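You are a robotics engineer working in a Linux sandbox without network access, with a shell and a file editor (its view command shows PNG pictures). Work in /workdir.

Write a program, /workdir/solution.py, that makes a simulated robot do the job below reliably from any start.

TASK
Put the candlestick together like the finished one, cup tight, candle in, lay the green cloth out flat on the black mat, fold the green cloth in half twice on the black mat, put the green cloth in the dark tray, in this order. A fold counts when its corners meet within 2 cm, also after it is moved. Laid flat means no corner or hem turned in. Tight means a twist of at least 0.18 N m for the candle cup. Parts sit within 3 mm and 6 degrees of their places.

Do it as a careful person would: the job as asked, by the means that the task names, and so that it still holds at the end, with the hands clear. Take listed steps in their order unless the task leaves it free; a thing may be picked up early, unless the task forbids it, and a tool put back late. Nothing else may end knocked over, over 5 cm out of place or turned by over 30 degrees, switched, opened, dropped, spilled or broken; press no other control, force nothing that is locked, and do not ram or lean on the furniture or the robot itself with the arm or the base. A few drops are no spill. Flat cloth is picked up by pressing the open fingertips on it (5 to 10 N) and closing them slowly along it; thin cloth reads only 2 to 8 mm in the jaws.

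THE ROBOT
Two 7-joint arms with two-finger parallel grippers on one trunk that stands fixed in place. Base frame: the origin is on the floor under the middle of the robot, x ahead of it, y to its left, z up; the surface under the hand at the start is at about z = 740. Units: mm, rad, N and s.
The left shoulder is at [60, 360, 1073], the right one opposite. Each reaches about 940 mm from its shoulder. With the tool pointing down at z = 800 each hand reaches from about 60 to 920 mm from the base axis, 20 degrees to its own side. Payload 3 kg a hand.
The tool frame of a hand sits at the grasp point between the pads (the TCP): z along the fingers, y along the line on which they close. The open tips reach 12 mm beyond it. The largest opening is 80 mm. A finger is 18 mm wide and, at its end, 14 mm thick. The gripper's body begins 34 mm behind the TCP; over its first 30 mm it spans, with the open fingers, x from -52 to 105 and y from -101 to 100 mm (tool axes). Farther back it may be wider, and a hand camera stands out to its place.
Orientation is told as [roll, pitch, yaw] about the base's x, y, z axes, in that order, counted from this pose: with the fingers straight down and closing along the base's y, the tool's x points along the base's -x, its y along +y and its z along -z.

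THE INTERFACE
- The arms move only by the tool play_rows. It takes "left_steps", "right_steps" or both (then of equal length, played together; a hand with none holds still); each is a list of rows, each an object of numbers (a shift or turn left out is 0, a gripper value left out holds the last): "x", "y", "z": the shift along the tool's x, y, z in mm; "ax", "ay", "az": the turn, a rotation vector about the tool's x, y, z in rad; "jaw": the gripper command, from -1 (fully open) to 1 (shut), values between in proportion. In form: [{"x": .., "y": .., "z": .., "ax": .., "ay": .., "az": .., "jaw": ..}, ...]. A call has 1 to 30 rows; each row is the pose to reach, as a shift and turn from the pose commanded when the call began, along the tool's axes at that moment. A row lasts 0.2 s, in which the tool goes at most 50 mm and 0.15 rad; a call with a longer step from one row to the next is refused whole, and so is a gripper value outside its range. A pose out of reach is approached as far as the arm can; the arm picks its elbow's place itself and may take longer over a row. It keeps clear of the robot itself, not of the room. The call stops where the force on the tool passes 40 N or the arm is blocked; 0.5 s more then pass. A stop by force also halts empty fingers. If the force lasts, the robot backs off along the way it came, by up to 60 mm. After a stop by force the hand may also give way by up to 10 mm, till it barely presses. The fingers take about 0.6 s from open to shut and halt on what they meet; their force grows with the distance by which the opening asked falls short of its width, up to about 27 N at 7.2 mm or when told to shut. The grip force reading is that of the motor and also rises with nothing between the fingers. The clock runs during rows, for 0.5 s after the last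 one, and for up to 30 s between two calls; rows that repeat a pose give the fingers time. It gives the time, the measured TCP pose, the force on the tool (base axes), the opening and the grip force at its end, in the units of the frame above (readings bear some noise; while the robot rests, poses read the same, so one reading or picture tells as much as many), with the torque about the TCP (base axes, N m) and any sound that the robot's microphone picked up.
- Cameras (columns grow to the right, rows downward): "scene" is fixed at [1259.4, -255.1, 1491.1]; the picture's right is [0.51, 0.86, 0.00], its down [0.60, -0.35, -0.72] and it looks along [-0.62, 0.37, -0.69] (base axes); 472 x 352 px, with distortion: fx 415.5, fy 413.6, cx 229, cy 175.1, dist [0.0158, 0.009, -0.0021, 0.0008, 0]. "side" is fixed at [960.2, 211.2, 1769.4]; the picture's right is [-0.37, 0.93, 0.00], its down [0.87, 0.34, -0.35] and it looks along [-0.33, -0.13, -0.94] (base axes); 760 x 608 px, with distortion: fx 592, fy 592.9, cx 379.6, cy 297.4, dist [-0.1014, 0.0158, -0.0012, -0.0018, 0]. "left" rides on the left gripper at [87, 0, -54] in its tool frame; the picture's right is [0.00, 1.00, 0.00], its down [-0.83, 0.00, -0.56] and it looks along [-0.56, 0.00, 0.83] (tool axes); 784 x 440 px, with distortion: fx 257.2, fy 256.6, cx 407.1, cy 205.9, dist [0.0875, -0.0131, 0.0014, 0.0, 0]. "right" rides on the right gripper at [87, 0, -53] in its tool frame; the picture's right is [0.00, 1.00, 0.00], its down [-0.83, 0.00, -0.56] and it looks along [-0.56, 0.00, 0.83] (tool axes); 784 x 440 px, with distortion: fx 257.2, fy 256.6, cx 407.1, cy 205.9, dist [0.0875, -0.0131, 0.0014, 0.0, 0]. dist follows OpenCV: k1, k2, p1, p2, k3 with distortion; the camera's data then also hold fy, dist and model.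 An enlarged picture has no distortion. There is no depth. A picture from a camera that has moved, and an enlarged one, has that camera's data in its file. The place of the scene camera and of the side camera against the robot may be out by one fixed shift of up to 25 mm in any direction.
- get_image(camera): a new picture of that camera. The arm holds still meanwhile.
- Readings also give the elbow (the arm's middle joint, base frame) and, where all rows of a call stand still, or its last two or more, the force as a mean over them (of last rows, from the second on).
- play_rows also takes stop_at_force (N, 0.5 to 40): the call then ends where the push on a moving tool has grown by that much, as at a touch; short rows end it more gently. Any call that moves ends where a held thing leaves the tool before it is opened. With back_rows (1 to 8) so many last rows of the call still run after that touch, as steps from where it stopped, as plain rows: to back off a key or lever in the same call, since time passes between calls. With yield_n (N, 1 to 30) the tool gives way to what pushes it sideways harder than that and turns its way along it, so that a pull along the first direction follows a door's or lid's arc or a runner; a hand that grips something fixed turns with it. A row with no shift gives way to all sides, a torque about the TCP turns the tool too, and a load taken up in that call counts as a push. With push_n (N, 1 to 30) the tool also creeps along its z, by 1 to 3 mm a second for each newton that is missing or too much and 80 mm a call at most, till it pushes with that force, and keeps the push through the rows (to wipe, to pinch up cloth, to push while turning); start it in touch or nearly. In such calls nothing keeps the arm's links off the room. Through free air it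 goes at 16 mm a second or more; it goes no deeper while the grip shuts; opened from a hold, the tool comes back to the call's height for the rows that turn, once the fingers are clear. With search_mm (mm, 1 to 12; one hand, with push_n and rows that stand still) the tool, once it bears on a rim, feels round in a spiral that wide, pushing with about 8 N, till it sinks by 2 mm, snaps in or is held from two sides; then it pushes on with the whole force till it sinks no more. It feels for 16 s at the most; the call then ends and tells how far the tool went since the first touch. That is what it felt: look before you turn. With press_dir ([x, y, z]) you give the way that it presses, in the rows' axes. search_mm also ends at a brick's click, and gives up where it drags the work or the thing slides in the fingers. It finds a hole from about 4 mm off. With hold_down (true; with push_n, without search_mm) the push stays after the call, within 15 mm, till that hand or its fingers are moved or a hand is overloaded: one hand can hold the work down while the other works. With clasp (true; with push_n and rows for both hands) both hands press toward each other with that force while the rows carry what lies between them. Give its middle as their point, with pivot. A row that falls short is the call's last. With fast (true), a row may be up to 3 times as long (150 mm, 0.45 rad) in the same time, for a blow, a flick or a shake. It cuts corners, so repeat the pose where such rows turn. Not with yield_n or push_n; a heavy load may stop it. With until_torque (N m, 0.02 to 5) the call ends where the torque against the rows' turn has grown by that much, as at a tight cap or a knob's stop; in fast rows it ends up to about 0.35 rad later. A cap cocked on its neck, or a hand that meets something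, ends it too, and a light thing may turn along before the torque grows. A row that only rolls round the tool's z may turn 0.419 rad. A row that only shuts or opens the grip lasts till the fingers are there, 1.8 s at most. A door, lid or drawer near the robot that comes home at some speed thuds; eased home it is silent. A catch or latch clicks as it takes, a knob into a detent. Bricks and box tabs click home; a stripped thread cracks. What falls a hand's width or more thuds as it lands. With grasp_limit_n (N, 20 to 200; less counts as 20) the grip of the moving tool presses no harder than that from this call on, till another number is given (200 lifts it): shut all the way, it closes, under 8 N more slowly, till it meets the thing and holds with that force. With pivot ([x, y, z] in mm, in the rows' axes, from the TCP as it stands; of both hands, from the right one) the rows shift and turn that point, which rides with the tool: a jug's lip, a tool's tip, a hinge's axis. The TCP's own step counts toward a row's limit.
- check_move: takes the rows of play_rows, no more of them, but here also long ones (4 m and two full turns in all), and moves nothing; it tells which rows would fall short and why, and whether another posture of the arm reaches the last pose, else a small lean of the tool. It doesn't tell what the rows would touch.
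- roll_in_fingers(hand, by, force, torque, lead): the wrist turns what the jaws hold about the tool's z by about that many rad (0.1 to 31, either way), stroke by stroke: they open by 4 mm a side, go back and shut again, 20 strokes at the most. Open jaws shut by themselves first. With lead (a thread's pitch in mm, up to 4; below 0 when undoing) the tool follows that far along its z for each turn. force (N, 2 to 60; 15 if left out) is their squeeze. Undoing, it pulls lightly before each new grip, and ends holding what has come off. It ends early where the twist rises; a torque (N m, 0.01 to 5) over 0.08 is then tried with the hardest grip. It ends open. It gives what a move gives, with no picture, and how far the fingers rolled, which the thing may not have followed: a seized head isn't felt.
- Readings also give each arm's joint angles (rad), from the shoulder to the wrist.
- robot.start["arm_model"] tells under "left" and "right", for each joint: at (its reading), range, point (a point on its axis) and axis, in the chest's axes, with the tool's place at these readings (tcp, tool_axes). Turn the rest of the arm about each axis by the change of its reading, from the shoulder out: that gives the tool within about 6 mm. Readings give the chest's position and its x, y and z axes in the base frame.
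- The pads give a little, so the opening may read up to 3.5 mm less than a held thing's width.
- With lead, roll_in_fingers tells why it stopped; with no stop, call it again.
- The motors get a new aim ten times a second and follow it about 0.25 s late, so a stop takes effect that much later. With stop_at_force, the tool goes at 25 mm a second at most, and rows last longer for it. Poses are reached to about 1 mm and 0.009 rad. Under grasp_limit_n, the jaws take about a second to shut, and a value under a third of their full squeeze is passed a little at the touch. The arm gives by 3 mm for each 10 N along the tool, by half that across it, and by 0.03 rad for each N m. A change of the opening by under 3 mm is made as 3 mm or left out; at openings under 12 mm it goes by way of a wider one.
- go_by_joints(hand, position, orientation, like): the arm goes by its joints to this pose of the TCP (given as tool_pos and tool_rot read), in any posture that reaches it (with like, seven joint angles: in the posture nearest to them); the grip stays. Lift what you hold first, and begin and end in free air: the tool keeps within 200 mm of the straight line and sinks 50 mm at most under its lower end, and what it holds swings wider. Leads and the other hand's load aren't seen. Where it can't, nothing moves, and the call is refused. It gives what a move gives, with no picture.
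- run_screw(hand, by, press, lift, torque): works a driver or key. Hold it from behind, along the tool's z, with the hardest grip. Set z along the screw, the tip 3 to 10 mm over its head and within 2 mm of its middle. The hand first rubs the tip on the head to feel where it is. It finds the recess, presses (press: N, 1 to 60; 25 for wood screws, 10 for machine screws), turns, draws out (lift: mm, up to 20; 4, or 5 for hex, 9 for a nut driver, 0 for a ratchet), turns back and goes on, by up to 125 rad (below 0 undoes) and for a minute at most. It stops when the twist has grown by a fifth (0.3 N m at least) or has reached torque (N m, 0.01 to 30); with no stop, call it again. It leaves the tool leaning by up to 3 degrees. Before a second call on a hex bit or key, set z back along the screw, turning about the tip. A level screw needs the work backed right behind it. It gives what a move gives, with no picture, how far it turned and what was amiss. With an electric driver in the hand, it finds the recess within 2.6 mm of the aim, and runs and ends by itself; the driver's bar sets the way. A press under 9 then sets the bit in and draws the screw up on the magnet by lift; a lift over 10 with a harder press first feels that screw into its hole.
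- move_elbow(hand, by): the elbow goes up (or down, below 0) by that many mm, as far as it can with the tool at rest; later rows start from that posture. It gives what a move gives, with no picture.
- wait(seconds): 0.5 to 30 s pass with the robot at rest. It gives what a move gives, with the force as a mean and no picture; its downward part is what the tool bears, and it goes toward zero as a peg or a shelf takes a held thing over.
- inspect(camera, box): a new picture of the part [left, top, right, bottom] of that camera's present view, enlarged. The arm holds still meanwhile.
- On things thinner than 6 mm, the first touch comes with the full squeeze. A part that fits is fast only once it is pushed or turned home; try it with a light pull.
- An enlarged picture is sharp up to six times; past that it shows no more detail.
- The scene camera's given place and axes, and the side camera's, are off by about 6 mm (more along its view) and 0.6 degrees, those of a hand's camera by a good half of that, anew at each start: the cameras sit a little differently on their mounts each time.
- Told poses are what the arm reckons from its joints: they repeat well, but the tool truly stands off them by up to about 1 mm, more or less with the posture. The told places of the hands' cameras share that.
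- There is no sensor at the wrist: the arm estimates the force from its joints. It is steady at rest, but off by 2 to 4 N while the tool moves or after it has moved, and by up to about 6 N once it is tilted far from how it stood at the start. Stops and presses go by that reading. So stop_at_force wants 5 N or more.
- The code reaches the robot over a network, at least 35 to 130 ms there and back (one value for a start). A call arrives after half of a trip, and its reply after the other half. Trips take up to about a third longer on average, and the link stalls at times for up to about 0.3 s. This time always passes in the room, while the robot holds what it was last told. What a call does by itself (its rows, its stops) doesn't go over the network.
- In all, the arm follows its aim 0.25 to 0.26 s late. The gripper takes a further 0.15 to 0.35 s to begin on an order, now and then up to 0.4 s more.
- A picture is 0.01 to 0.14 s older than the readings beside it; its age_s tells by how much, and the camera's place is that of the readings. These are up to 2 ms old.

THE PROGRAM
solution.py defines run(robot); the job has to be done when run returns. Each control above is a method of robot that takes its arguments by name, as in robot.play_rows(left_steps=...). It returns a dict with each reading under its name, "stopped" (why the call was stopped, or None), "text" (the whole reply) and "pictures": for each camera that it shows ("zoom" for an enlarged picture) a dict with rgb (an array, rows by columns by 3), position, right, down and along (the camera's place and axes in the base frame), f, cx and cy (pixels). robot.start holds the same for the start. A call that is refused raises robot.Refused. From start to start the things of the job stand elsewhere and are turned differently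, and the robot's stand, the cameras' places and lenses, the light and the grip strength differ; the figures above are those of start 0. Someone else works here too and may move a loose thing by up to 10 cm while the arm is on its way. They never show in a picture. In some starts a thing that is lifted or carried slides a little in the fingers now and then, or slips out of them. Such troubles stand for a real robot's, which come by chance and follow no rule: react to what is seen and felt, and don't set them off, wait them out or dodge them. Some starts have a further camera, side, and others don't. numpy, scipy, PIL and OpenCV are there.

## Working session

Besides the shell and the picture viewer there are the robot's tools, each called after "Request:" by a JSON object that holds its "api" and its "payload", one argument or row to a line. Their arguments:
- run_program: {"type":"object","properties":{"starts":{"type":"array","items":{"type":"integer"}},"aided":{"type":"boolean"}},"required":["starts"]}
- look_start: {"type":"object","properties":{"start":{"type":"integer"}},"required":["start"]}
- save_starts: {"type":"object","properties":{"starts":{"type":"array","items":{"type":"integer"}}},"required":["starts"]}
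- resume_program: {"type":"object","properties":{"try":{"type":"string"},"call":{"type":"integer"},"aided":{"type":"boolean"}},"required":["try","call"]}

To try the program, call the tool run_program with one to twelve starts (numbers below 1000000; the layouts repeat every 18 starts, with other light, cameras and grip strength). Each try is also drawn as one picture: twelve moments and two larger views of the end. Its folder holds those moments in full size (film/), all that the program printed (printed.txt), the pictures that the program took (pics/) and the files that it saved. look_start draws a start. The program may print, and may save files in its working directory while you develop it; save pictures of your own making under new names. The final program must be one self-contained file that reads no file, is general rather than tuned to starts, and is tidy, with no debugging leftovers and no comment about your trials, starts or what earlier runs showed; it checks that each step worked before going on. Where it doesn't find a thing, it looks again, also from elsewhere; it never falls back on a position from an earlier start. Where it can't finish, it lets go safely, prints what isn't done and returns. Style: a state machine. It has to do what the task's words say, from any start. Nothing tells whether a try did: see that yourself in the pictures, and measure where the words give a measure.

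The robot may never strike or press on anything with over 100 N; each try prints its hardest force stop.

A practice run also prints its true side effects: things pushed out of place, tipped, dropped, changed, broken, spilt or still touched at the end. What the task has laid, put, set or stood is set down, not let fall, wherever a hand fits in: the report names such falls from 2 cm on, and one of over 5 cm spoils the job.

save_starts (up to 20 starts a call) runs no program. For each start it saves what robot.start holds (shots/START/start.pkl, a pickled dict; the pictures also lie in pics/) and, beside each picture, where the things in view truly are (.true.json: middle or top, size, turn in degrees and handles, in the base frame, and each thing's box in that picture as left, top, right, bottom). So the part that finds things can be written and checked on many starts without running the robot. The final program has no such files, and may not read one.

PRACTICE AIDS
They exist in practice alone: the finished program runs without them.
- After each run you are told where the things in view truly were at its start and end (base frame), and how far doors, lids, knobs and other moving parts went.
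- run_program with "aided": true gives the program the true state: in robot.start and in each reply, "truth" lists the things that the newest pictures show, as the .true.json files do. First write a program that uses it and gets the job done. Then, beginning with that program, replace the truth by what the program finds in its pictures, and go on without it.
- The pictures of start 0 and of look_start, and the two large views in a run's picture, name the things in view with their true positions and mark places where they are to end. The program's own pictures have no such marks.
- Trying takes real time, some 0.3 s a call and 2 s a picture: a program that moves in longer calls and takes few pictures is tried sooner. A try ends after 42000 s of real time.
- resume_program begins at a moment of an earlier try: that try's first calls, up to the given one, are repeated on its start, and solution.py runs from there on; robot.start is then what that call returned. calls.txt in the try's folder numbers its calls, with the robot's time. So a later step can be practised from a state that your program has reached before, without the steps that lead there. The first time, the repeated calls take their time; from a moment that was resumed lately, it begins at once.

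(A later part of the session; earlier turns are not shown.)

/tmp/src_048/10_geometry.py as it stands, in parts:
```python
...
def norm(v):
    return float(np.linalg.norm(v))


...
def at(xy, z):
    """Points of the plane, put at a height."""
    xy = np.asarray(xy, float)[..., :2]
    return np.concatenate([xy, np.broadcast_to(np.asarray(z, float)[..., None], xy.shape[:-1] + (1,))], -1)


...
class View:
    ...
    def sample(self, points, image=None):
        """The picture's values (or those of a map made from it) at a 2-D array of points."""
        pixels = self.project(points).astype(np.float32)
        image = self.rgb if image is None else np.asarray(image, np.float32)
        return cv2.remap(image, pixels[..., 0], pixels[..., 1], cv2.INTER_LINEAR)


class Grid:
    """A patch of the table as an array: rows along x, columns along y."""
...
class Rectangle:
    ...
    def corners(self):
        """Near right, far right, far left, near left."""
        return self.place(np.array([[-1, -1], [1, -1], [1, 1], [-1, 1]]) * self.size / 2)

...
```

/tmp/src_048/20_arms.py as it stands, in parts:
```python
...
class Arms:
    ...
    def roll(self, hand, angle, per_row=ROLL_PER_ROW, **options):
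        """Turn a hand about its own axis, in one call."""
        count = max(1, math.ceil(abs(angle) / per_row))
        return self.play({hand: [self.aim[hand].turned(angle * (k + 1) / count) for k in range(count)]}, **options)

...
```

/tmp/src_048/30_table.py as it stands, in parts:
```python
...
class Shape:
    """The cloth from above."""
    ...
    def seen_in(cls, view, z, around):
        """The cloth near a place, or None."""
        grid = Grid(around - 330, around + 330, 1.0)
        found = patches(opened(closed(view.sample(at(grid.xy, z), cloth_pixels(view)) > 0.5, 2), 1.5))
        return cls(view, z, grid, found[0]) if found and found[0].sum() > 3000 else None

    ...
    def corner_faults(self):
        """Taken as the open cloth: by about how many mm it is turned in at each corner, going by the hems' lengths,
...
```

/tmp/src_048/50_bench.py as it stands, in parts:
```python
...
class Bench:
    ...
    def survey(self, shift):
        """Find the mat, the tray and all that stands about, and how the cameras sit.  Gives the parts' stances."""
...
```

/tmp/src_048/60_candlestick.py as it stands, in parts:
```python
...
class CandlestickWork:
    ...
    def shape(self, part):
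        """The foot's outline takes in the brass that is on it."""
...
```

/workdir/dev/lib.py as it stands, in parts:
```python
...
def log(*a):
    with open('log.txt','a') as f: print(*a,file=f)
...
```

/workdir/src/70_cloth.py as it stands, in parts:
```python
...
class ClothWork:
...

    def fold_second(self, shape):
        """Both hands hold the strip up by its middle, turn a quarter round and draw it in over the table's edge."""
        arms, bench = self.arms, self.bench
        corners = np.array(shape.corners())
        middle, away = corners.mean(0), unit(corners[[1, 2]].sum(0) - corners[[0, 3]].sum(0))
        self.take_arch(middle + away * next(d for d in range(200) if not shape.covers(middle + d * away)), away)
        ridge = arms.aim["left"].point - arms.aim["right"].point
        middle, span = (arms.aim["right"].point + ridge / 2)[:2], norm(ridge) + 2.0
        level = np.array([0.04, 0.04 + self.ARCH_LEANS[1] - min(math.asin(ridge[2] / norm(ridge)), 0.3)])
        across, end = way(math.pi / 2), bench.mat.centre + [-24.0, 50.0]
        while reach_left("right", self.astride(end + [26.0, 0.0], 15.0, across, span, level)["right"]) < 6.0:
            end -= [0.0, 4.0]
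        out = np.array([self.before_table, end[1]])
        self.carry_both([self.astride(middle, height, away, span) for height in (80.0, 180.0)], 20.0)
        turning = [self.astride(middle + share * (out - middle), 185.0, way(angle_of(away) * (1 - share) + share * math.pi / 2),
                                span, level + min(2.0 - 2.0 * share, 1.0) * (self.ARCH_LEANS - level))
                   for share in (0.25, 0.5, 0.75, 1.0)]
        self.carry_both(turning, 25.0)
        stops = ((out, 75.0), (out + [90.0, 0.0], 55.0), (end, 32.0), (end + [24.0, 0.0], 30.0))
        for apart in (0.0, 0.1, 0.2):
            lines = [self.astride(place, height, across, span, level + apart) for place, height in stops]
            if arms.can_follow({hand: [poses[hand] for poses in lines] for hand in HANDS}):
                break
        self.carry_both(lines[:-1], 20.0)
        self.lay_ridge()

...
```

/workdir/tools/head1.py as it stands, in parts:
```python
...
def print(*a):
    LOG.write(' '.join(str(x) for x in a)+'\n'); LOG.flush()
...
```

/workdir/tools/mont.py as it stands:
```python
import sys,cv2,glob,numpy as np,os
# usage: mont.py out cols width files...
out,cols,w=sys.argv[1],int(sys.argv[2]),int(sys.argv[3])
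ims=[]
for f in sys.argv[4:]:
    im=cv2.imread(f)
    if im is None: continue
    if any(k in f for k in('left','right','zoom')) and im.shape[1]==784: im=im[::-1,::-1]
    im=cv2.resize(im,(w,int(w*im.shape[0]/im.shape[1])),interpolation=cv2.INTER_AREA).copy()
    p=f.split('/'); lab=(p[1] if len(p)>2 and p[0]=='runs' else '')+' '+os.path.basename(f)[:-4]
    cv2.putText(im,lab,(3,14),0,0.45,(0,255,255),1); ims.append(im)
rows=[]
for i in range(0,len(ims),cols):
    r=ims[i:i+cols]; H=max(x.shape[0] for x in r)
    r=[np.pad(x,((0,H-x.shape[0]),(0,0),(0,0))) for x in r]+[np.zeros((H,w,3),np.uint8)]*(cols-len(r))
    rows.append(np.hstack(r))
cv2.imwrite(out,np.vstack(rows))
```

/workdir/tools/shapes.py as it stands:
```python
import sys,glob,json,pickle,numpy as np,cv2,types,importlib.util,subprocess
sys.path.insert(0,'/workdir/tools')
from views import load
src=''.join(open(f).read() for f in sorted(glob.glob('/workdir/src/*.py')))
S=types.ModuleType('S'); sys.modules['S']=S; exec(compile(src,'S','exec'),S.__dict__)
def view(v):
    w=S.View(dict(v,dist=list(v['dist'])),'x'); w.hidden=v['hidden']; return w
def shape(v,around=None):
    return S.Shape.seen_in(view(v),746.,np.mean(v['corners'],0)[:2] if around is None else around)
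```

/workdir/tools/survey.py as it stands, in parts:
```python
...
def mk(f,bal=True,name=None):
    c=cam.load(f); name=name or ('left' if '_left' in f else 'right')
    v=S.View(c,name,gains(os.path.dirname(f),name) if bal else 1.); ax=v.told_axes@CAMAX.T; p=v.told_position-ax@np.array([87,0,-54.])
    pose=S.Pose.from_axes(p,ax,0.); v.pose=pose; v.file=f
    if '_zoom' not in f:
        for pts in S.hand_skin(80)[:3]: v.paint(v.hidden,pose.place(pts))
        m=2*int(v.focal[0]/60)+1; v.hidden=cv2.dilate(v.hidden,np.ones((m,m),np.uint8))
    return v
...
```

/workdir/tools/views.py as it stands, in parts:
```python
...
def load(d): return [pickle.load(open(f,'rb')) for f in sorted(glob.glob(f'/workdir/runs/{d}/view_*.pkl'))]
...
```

View /workdir/view/a.png

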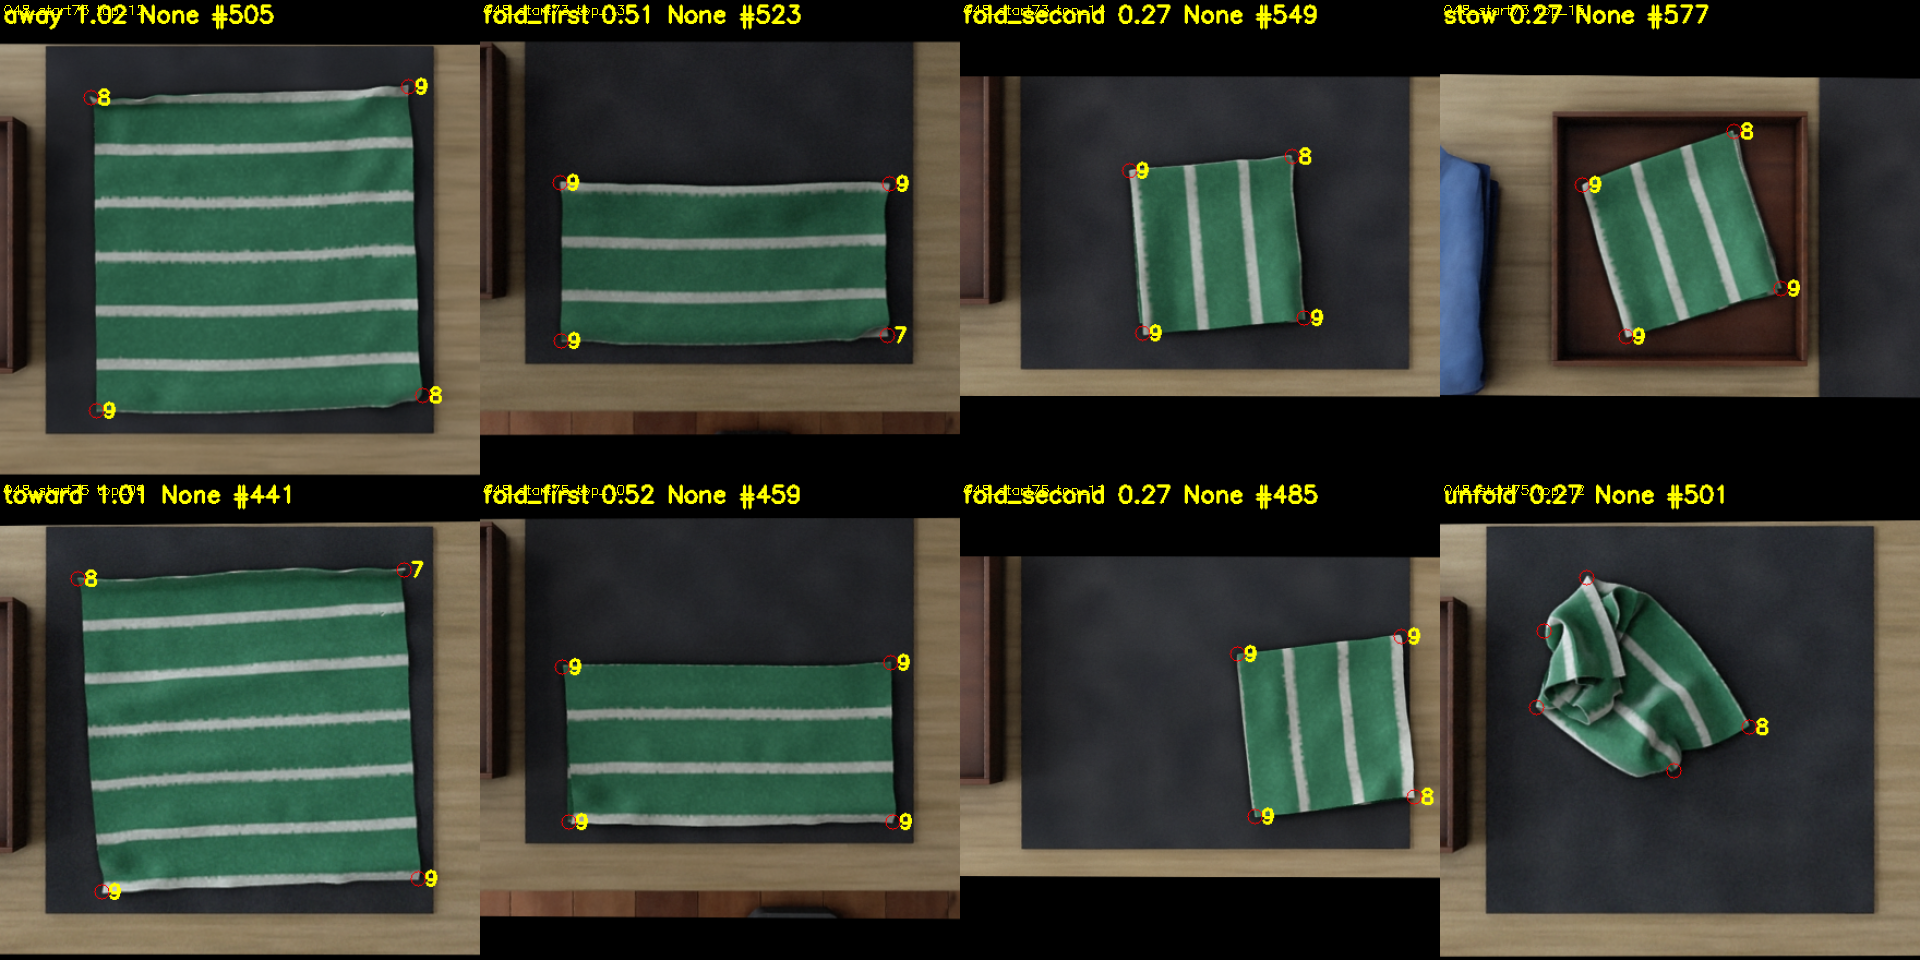

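```bash
cd /workdir; cat > tools/zs.py <<'E'
exec(open('/workdir/tools/survey.py').read())
import json
def zooms(d):
    zs=sorted(glob.glob(d+'/pics/*_zoom.png'),key=lambda f:int(os.path.basename(f).split('_')[0]))
    ns=[int(l.split()[0][1:]) for l in open(d+'/log.txt') if l.startswith('  #') and l.split()[1]=='inspect']
    return dict(zip(ns,zs))
def meas(d):
    Z=zooms(d); out=[]; n=None
    for l in open(d+'/log.txt'):
        if l.startswith('RECT'): n=int(l.split()[2])
        if l.startswith('MEAS'):
            m=json.loads(l[5:]); m['file']=Z.get(n); m['slant']=Z.get(m['n']) if m['n']!=n else None; m['dir']=d; out.append(m)
    return out
def viewof(m,f=None): return mk(f or m['file'],True,'right' if m['folds']==0 else 'left')
def crop(v,p,r=45,px=240,z=745.):
    g=S.Grid(np.array(p[:2])-r,np.array(p[:2])+r,2*r/px); return np.ascontiguousarray(v.sample(S.at(g.xy,z))[:px,:px][::-1,::-1,::-1])
E
cat > /tmp/z.py <<'E'
exec(open('/workdir/tools/zs.py').read())
M=meas('/workdir/runs/048_start73'); ims=[]
for m in M[-4:]: ims.append(crop(viewof(m),np.array(m['pts'][0])+[20,20],55,400))
v=cv2.imread(M[-2]['slant']); print(v.shape)
cv2.imwrite('/workdir/view/a.png',np.vstack([np.hstack(ims),np.pad(v,((0,0),(0,1600-v.shape[1]),(0,0)))]))
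E
python /tmp/z.py
```

```text
(443, 784, 3)
```

View /workdir/view/a.png

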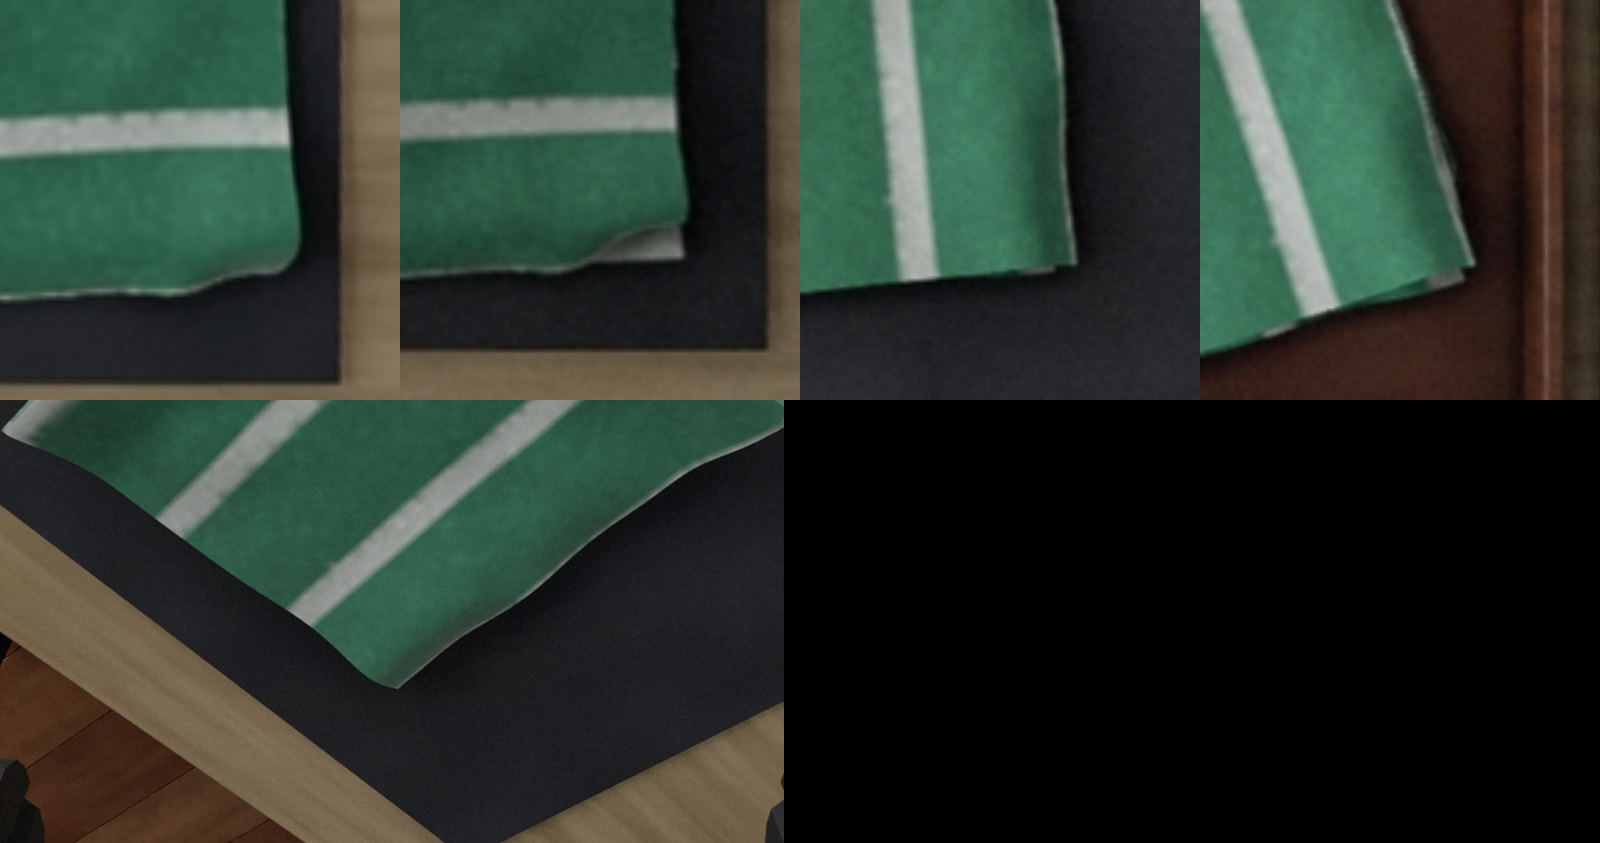

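```bash
cd /workdir; ls runs | tail -40 | tr '\n' ' '; ls runs/045_start48 | head -20; cat > /tmp/cs.py <<'E'
exec(open('/workdir/tools/zs.py').read())
import pickle
out=[]
for d in sorted(glob.glob('/workdir/runs/04[568]_start*')):
    try: M=meas(d)
    except Exception as e: print(d,e); continue
    for m in M:
        if m['folds']==0 and m['area']>.93*292**2 and m['file'] and m['label']!='setback':
            v=viewof(m); s=S.Shape.seen_in(v,746.,np.mean(m['pts'],0))
            if s is None or abs(s.area-m['area'])>800: continue
            out.append(dict(m=m,outline=s.outline,corners=s.corners(),faults=s.corner_faults(),crops=[crop(v,c,30,120,746.) for c in s.corners()]))
pickle.dump(out,open('/tmp/opens.pkl','wb')); print(len(out),sum(1 for o in out if o['m']['corners']))
E
time python /tmp/cs.py
```

```text
042_start41 043_start41 044_start41 045_start48 045_start49 045_start50 045_start51 045_start52 045_start53 045_start54 045_start55 045_start56 045_start57 045_start58 045_start59 046_start60 046_start61 046_start62 046_start63 046_start64 046_start65 046_start66 046_start67 046_start68 046_start69 046_start70 046_start71 047_start1 048_start72 048_start73 048_start74 048_start75 048_start76 048_start77 048_start78 048_start79 048_start80 048_start81 048_start82 048_start83 calls.txt
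film
film.png
log.txt
pics
printed.txt
solution.py
top_01.png
top_02.png
top_03.png
top_04.png
top_05.png
top_06.png
top_07.png
top_08.png
top_09.png
top_10.png
top_11.png
top_12.png
top_13.png
131 89
real	1m12.840s
user	0m54.005s
sys	0m11.287s
```

```bash
cd /workdir; cat > /tmp/bl.py <<'E'
import pickle,numpy as np,cv2,math
from scipy import ndimage
np.set_printoptions(suppress=True,precision=1,linewidth=200)
O=pickle.load(open('/tmp/opens.pkl','rb'))
def blunt(outline,corner,far=14):
    ring=np.roll(outline,-np.argmin(np.linalg.norm(outline-corner,axis=1)),0)
    lines=[]
    for run in (ring,ring[::-1]):
        run=run[:60]; d=np.linalg.norm(run-corner,axis=1); p=run[(d>8)&(d<22)]
        c=p.mean(0); u=np.linalg.svd(p-c)[2][0]; u*=np.sign(u@(c-corner)); lines.append((c,u))
    (c1,u1),(c2,u2)=lines
    t=np.linalg.solve(np.array([u1,-u2]).T,c2-c1); X=c1+t[0]*u1
    inw=(u1+u2)/np.linalg.norm(u1+u2); near=np.r_[ring[:15],ring[-15:]]
    return ((near-X)@inw).min(), math.degrees(math.acos(u1@u2))
rows=[]
for o in O:
    m=o['m']
    for k in range(4):
        c=o['corners'][k]; b,a=blunt(o['outline'],c)
        if m['corners']:
            T=np.array(m['corners']); i=np.argmin(np.linalg.norm(T[:,:2]-c,axis=1)); cen=np.mean(o['corners'],0)
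            cam=cen+[-15,0]; app=cam+(T[i,:2]-cam)*(394/(394-(T[i,2]-746)))
            e=(app-c)@((cen-c)/np.linalg.norm(cen-c)); z=T[i,2]-742
        else: e=z=i=-1
        rows.append((m['dir'][-2:],m['shot'],k,i,b,a,e,z,o['faults'][k],o['crops'][k]))
if __name__=='__main__':
    tr=[r for r in rows if r[3]>=0]
    print('tucked'); 
    for r in sorted(tr,key=lambda r:-r[6])[:22]: print(r[0],r[1],r[2],r[3],'blunt %.1f ang %.0f in %.1f z %.0f fault %.0f'%r[4:9])
    ok=np.array([r[4:9] for r in tr if r[6]<4]); print(len(ok),np.percentile(ok[:,0],[50,90,95,98,100]),np.percentile(ok[:,1],[0,5,50,95,100]))
    sel=sorted(rows,key=lambda r:-r[4])[:48]; ims=[]
    for r in sel:
        im=cv2.resize(r[9],(160,160)); cv2.putText(im,f'{r[0]}#{r[1]} b{r[4]:.1f} a{r[5]:.0f}',(2,12),0,.42,(0,255,255),1); cv2.putText(im,f'in{r[6]:.0f} z{r[7]:.0f} f{r[8]:.0f}',(2,154),0,.45,(0,255,255),1); ims.append(im)
    cv2.imwrite('/workdir/view/a.png',np.vstack([np.hstack(ims[i:i+12]) for i in range(0,48,12)]))
    print([r[:9] for r in rows if r[0]=='73' and r[1]==12])
E
python /tmp/bl.py
```

```text
tucked
60 4 2 1 blunt 0.9 ang 165 in 40.6 z 14 fault 39
51 17 2 1 blunt 0.2 ang 172 in 35.4 z 3 fault 34
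51 16 2 1 blunt -0.0 ang 174 in 34.8 z 3 fault 31
67 24 0 3 blunt 1.4 ang 86 in 19.0 z 10 fault 33
63 29 1 3 blunt -1.9 ang 126 in 16.1 z 1 fault 12
58 7 2 0 blunt 1.2 ang 106 in 15.9 z 1 fault 20
60 20 3 2 blunt 1.8 ang 88 in 15.4 z 1 fault 19
60 6 3 0 blunt 0.7 ang 90 in 15.2 z 1 fault 14
51 18 3 1 blunt -1.4 ang 179 in 15.2 z 20 fault 30
58 8 2 0 blunt 0.4 ang 103 in 13.5 z 1 fault 17
60 21 3 2 blunt -0.0 ang 100 in 13.0 z 1 fault 18
59 18 3 0 blunt -1.0 ang 100 in 12.6 z 1 fault 12
63 13 0 1 blunt 2.4 ang 92 in 12.2 z 1 fault 13
63 28 1 3 blunt -0.7 ang 104 in 12.1 z 1 fault 13
63 14 0 1 blunt 2.1 ang 95 in 11.8 z 1 fault 13
60 16 0 3 blunt 4.4 ang 79 in 11.5 z 1 fault 15
56 12 2 1 blunt -1.7 ang 121 in 11.4 z 1 fault 10
67 14 3 3 blunt 0.2 ang 112 in 10.6 z 2 fault 15
60 16 3 2 blunt 5.2 ang 77 in 10.5 z 1 fault 32
59 15 0 2 blunt 3.3 ang 91 in 10.4 z 1 fault 16
59 17 3 0 blunt 0.8 ang 90 in 10.3 z 1 fault 14
60 5 3 0 blunt -0.0 ang 89 in 10.3 z 2 fault 19
289 [ 1.4  4.2  5.8 10.6 16.6] [ 44.9  72.2  89.  107.8 169.6]
[]
```

View /workdir/view/a.png

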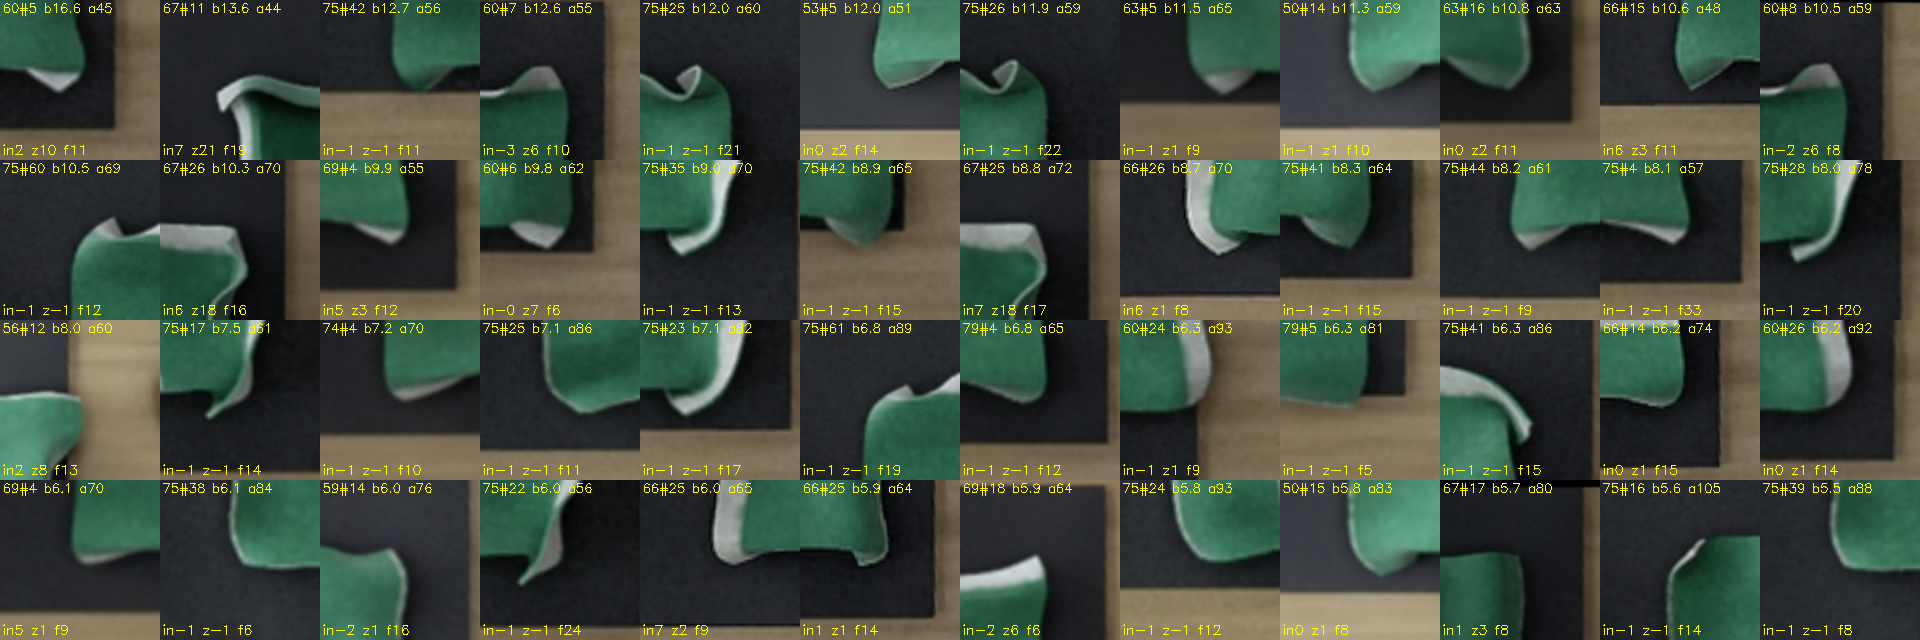

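```bash
cd /workdir; cat > /tmp/pk.py <<'E'
exec(open('/workdir/tools/zs.py').read())
import itertools
ims=[]
for d in sorted(glob.glob('/workdir/runs/04[68]_start*')):
    M=meas(d)
    for m in M:
        if m['folds']==2 and m['label']=='fold_second' and m['misfit']<40 and m['file']:
            v=viewof(m); c=m['corners']; D=max(np.linalg.norm(np.subtract(a,b)) for a,b in itertools.combinations(c,2)) if c else -1
            im=crop(v,np.mean(m['pts'],0),100,240); cv2.putText(im,f"{d[-2:]}#{m['shot']} m{m['misfit']:.1f} D{D:.0f}",(2,14),0,.5,(0,255,255),1)
            cv2.putText(im,' '.join(f'{s:.0f}' for s in m['sides'])+' | '+' '.join(f'{s:.0f}' for s in m['gaps']),(2,234),0,.42,(0,255,255),1); ims.append((m['misfit'],im))
ims=[im for _,im in sorted(ims,key=lambda p:p[0])]
while len(ims)%8: ims.append(0*ims[0])
cv2.imwrite('/workdir/view/a.png',np.vstack([np.hstack(ims[i:i+8]) for i in range(0,len(ims),8)]))
E
python /tmp/pk.py; f=""; for i in $(seq 16 47); do f="$f runs/048_start75/top_$i.png"; done; python tools/mont.py view/b.png 8 240 $f
```

```text
(no output)
```

View /workdir/view/a.png

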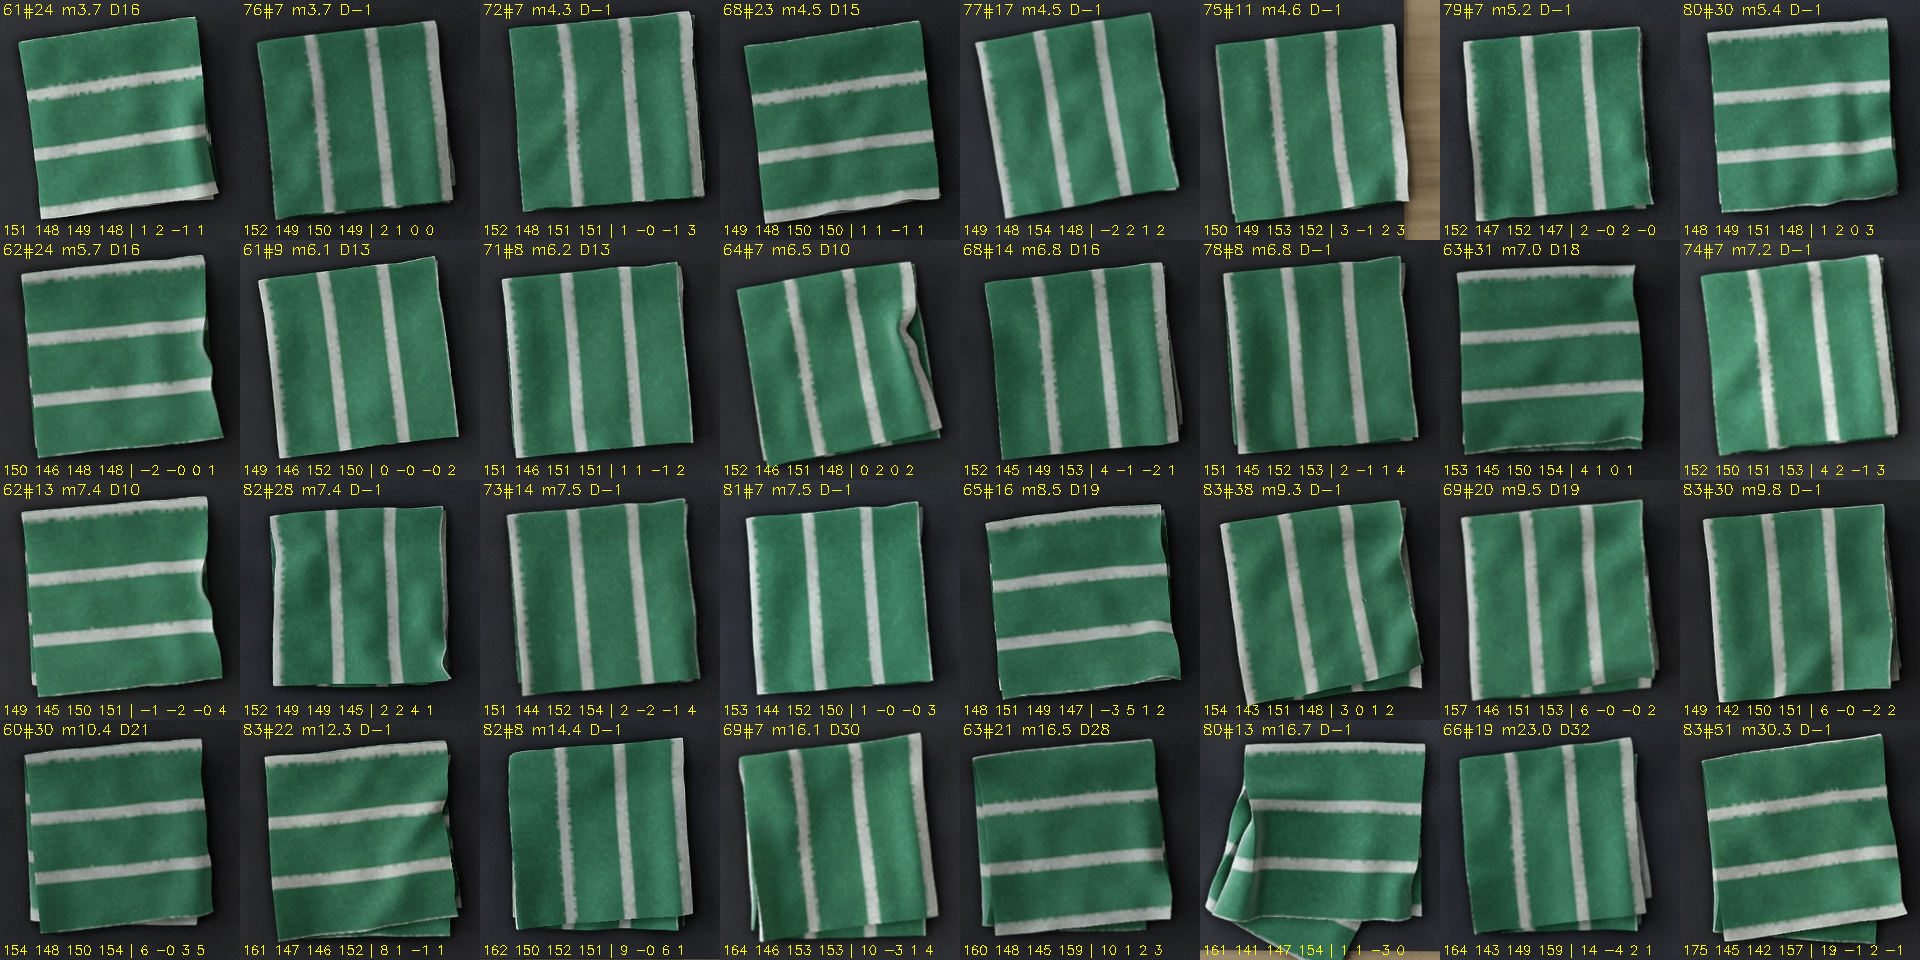

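View /workdir/view/b.png

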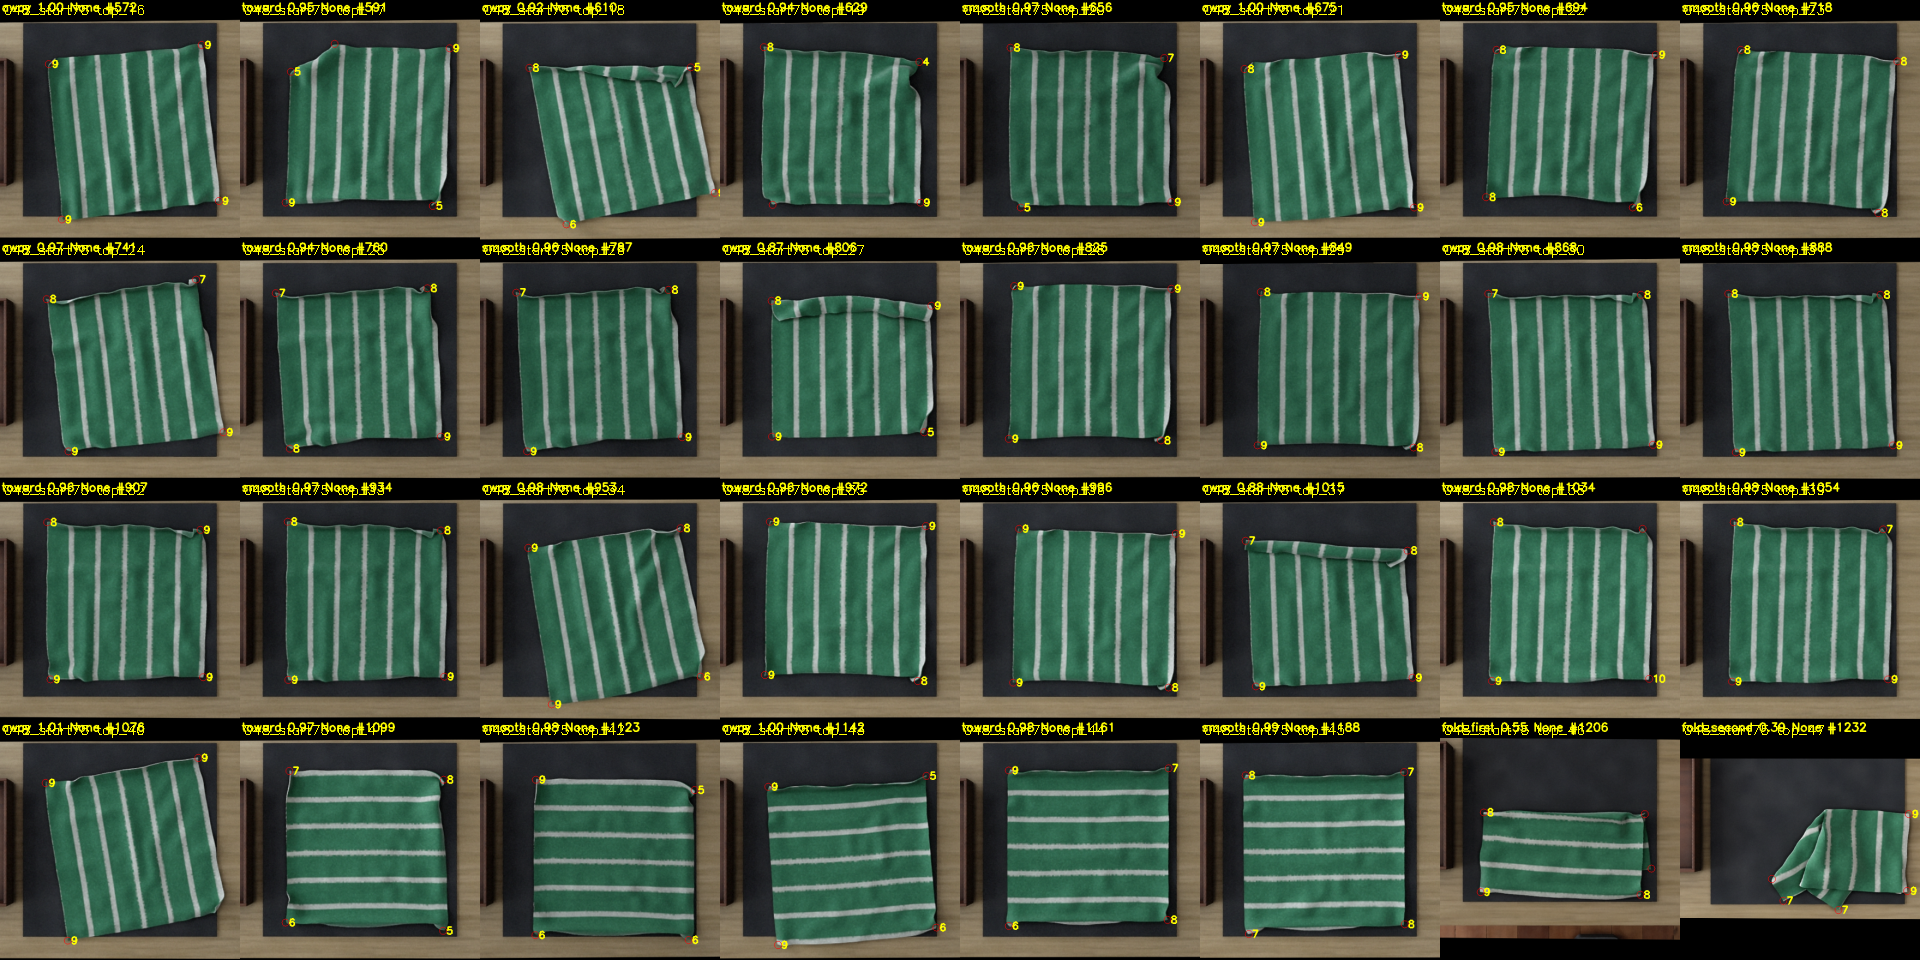

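```bash
cd /workdir; cat tools/f2b.py; grep -n "STATE fold_second" -A34 runs/048_start83/log.txt | sed -n 1,36p | cut -c1-330
```

```text
import sys,glob,json,numpy as np
np.set_printoptions(suppress=True,precision=0,linewidth=220)
for run in sys.argv[1:]:
  for d in sorted(glob.glob(f'/workdir/runs/{run}_start*'),key=lambda d:int(d.split('start')[-1])):
    last=None; V=''; W=''
    for l in open(d+'/log.txt'):
        if l.startswith('V '): V=l[2:].strip()
        if l.startswith('KEEP') and 'shut' in l: W=json.loads(l[5:])['label']
        if l.startswith('MEAS'):
            m=json.loads(l[5:])
            if m['label']=='fold_first' and m['corners'] and last['corners']:
                c0=np.array(last['corners']); o=np.argsort(c0[:,1]); (rn,rf),(ln,lf)=[sorted(ix,key=lambda i:c0[i,0]) for ix in(o[:2],o[2:])]
                order=[lf,ln,rn,rf]  # bottom to top after the second fold (left half is laid under)
                c=np.array(m['corners']); F1=f"F1 L{(c[lf]-c[ln])} R{(c[rf]-c[rn])}"
            elif last and m['corners'] and (last['label'] in('fold_first','fold_second') and m['label'] in('fold_second','setback','stow')):
                c=np.array(m['corners'])[order]; mid=c.mean(0); D=np.linalg.norm(c[:,None]-c,axis=2).max()
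                print(d[-2:],m['label'][:6],V.replace('"','')[1:-1] if m['label']!='stow' else '',W,F1 if m['label']!='stow' else '',f'D{D:.0f} m{m["misfit"]:.0f}',np.array(m['sides']),'lf,ln,rn,rf',*[np.r_[p[:2]-mid[:2],p[2]-742] for p in c])
            last=m
1048:STATE fold_second t 1232.2 rt 4873
1049-  #681 play_rows {} t=1235.6 rt=4879 |l n8 [531.2, 399.0, 1060.5] [-0.002, -0.002, -3.141] F[0.8, 1.4, 0.8] T[-0.17, 0.03, 0.13] w80.0 g0.0 J[-0.13, -0.21, 0.05]
1050-  #682 play_rows {} t=1237.9 rt=4884 |r n9 [541.3, -65.0, 1061.2] [-0.005, 0.002, -0.004] F[-0.1, -0.6, 0.0] T[-0.01, -0.13, -0.04] w36.1 g0.0 J[0.25, 0.06, 0.3]
1051-  #683 play_rows {} t=1240.3 rt=4888 |r n9 [542.4, 84.9, 797.8] [0.004, -0.517, -0.005] F[0.4, 0.3, -1.5] T[0.06, 0.04, -0.16] w36.1 g0.1 J[0.7, 0.67, 0.03]
1052-  #684 play_rows {} t=1243.4 rt=4894 |l n9 [736.7, 85.1, 1061.4] [-0.002, -0.002, -3.142] F[1.4, 0.7, 0.9] T[0.02, 0.05, -0.02] w46.0 g0.0 J[0.22, 0.63, 0.25]
1053-  #685 play_rows {} t=1246.4 rt=4903 |l n8 [737.3, 84.4, 767.6] [-0.002, -0.002, -3.142] F[0.9, 2.0, -0.2] T[-0.24, -0.09, -0.03] w46.0 g0.0 J[0.22, 1.0, 0.22]
1054-> close_on 12.0
1055-  #686 play_rows {} t=1247.1 rt=4908 |l n1 [736.8, 84.3, 759.3] [-0.002, -0.002, -3.142] F[2.9, 2.2, -0.3] T[-0.27, 0.08, -0.04] w46.0 g0.1 J[0.22, 1.01, 0.22]
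1056-  #687 play_rows {'push_n': 7.0, 'grasp_limit_n': 200.0} t=1251.1 rt=4936 |l n7 [738.0, 84.5, 756.3] [0.002, 0.004, -3.14] F[3.0, 2.8, 5.8] T[-0.51, 0.11, 0.03] w3.5 g34.0 J[0.22, 1.02, 0.22]
1057-  #688 play_rows {} t=1251.8 rt=4942 |l n1 [737.9, 84.5, 756.3] [0.002, 0.004, -3.14] F[3.0, 2.8, 5.7] T[-0.53, 0.1, 0.04] w3.5 g34.3 J[0.22, 1.02, 0.22]
1058-  #689 play_rows {} t=1252.8 rt=4950 |l n1 [736.8, 84.9, 763.7] [0.0, 0.002, -3.14] F[1.9, 1.7, -0.4] T[-0.26, -0.07, 0.05] w3.5 g34.1 J[0.22, 1.0, 0.22]
1059-closed {'left': (3.5, 34.1)}
1060-  #690 play_rows {} t=1253.9 rt=4961 |l n3 [736.5, 83.7, 797.8] [0.002, -0.096, 3.135] F[-0.8, 0.8, -0.7] T[0.0, -0.31, 0.02] w3.5 g33.9 J[0.2, 0.99, 0.26]
1061-  #691 check_move {} t=1253.9 rt=4962 >> every row is in reach
1062-  #692 play_rows {} t=1255.5 rt=4975 |r n5 [637.6, 84.2, 801.1] [0.003, -0.52, -0.004] F[0.9, -0.9, -1.5] T[0.04, 0.14, -0.13] w36.1 g0.1 J[0.58, 0.82, 0.08]
1063-  #693 play_rows {} t=1257.1 rt=4985 |r n5 [637.6, 84.9, 762.8] [0.005, -0.522, -0.004] F[2.9, -0.2, -1.6] T[0.07, 0.05, -0.12] w36.1 g0.1 J[0.61, 0.91, 0.04]
1064-  #694 play_rows {} t=1264.4 rt=5045 |r n4 [637.6, 84.7, 763.1] [0.005, -0.522, -0.004] F[2.9, -0.2, -1.1] T[0.06, 0.05, -0.1] w3.7 g12.7 J[0.61, 0.91, 0.04]
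1065-  #695 play_rows {} t=1265.2 rt=5051 |r n1 [637.6, 84.7, 763.1] [0.005, -0.522, -0.004] F[3.0, -0.1, -1.2] T[0.05, 0.06, -0.11] w3.7 g12.3 J[0.61, 0.91, 0.04]
1066-  #696 play_rows {} t=1268.1 rt=5082 |l n8 [740.7, 84.1, 922.2] [0.0, -0.103, -3.141] F[0.3, 2.6, 0.6] T[-0.36, -0.14, 0.24] w3.5 g34.0 J[-0.02, 0.91, 0.63] |r n8 [633.3, 84.9, 922.4] [-0.002, -0.52, 0.002] F[3.7, 0.7, -1.4] T[0.05, 0.37, -0.09] w3.7 g12.4 J[0.5, 0.58, 0.21]
1067-  #697 play_rows {} t=1272.7 rt=5133 |l n20 [501.9, 157.1, 927.8] [-0.005, -0.042, -1.572] F[1.2, 2.4, 0.5] T[-0.18, 0.12, 0.04] w3.5 g34.0 J[-0.2, 0.04, 0.62] |r n20 [501.5, 50.7, 927.4] [0.002, -0.263, 1.571] F[1.9, 1.1, -1.6] T[-0.04, 0.17, -0.03] w3.7 g12.7 J[-0.37, 0.63, 1.12]
1068-  #698 check_move {} t=1272.7 rt=5134 >> every row is in reach
1069-  #699 play_rows {} t=1277.1 rt=5172 |l n19 [736.3, 157.3, 774.8] [0.0, -0.038, -1.574] F[0.2, 0.1, 0.1] T[-0.22, -0.09, -0.05] w3.5 g34.0 J[-0.0, 0.93, 0.35] |r n19 [735.6, 50.1, 774.0] [0.004, -0.257, 1.569] F[0.6, 0.2, -1.0] T[0.05, -0.01, -0.02] w3.7 g12.4 J[0.07, 1.31, 0.76]
1070-  #700 play_rows {} t=1277.9 rt=5179 |l n1 [736.3, 156.8, 769.7] [-0.002, -0.038, -1.574] F[-0.2, 0.7, 0.3] T[-0.22, -0.05, 0.09] w3.5 g34.3 J[-0.0, 0.94, 0.35] |r n1 [736.9, 49.6, 771.9] [0.0, -0.255, 1.567] F[0.8, 0.3, -1.2] T[0.04, 0.02, 0.01] w3.7 g11.9 J[0.07, 1.32, 0.76]
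1071-  #701 play_rows {} t=1280.0 rt=5191 |l n8 [758.9, 158.0, 770.2] [-0.004, -0.038, -1.571] F[-0.3, 2.9, 1.3] T[-0.36, -0.14, 0.04] w36.1 g0.0 J[0.01, 1.0, 0.34] |r n8 [758.0, 49.7, 771.6] [0.004, -0.255, 1.567] F[-0.5, 2.2, -1.8] T[-0.26, -0.12, -0.14] w36.3 g0.1 J[0.14, 1.4, 0.76]
1072-  #702 play_rows {} t=1281.7 rt=5195 |l n5 [764.2, 157.7, 825.2] [-0.002, -0.038, -1.569] F[3.0, -0.4, -0.8] T[0.06, 0.27, -0.21] w36.1 g0.0 J[-0.0, 0.91, 0.37] |r n5 [763.9, 49.5, 826.8] [0.002, -0.255, 1.567] F[1.8, 0.5, -2.3] T[0.14, 0.1, 0.04] w36.3 g0.1 J[0.13, 1.31, 0.77]
1073-  #703 play_rows {} t=1284.5 rt=5202 |l n7 [764.9, 157.2, 1060.8] [0.002, -0.04, -1.571] F[0.9, 3.0, -1.3] T[-0.36, 0.03, -0.04] w36.1 g0.1 J[-0.02, 0.66, 0.43] |r n7 [748.8, 40.5, 1059.9] [0.0, -0.258, 1.576] F[1.0, -0.3, -3.3] T[0.11, 0.17, -0.05] w36.3 g0.0 J[0.09, 1.01, 0.89]
1074-STATE judge_packet t 1284.5 rt 5202
1075-> look left 290.0
1076-  #704 play_rows {} t=1287.2 rt=5209 |r n10 [530.1, -301.3, 1059.3] [-0.002, -0.004, 1.569] F[0.6, 0.8, -0.2] T[-0.19, 0.19, -0.01] w36.3 g0.1 J[-1.79, 0.52, 2.02]
1077-  #705 play_rows {} t=1289.8 rt=5216 |l n10 [625.9, 105.2, 1056.7] [-0.003, 0.403, 3.137] F[0.8, 2.1, -1.0] T[0.03, -0.13, -0.05] w80.0 g0.2 J[-0.28, 0.11, 0.74]
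1078-  #706 inspect {'camera': 'left', 'box': [219, 28, 599, 241]} t=1289.8 rt=5217
1079-fold_second area 0.27 truth None None
1080-RECT 22 706 [687.3  90.9] [160.1 152.9] 0.07 0.941 top None
1081-MEAS {"label": "fold_second", "n": 706, "shot": 22, "t": 1289.8, "folds": 2, "sides": [161.4, 147.0, 145.7, 152.5], "gaps": [7.7, 0.9, -0.8, 1.0], "area": 23043, "pts": [[613.2, 8.6], [773.8, 24.4], [756.3, 170.3], [610.9, 161.1]], "misfit": 12.3, "faults": null, "corners": null, "open": null}
1082-  #707 play_rows {} t=1293.2 rt=5227 |l n8 [530.1, 399.3, 1059.9] [0.005, -0.002, 3.138] F[-0.3, 3.6, -1.1] T[-0.49, -0.13, -0.05] w80.0 g0.1 J[-0.5, -0.23, 0.4]
--
```

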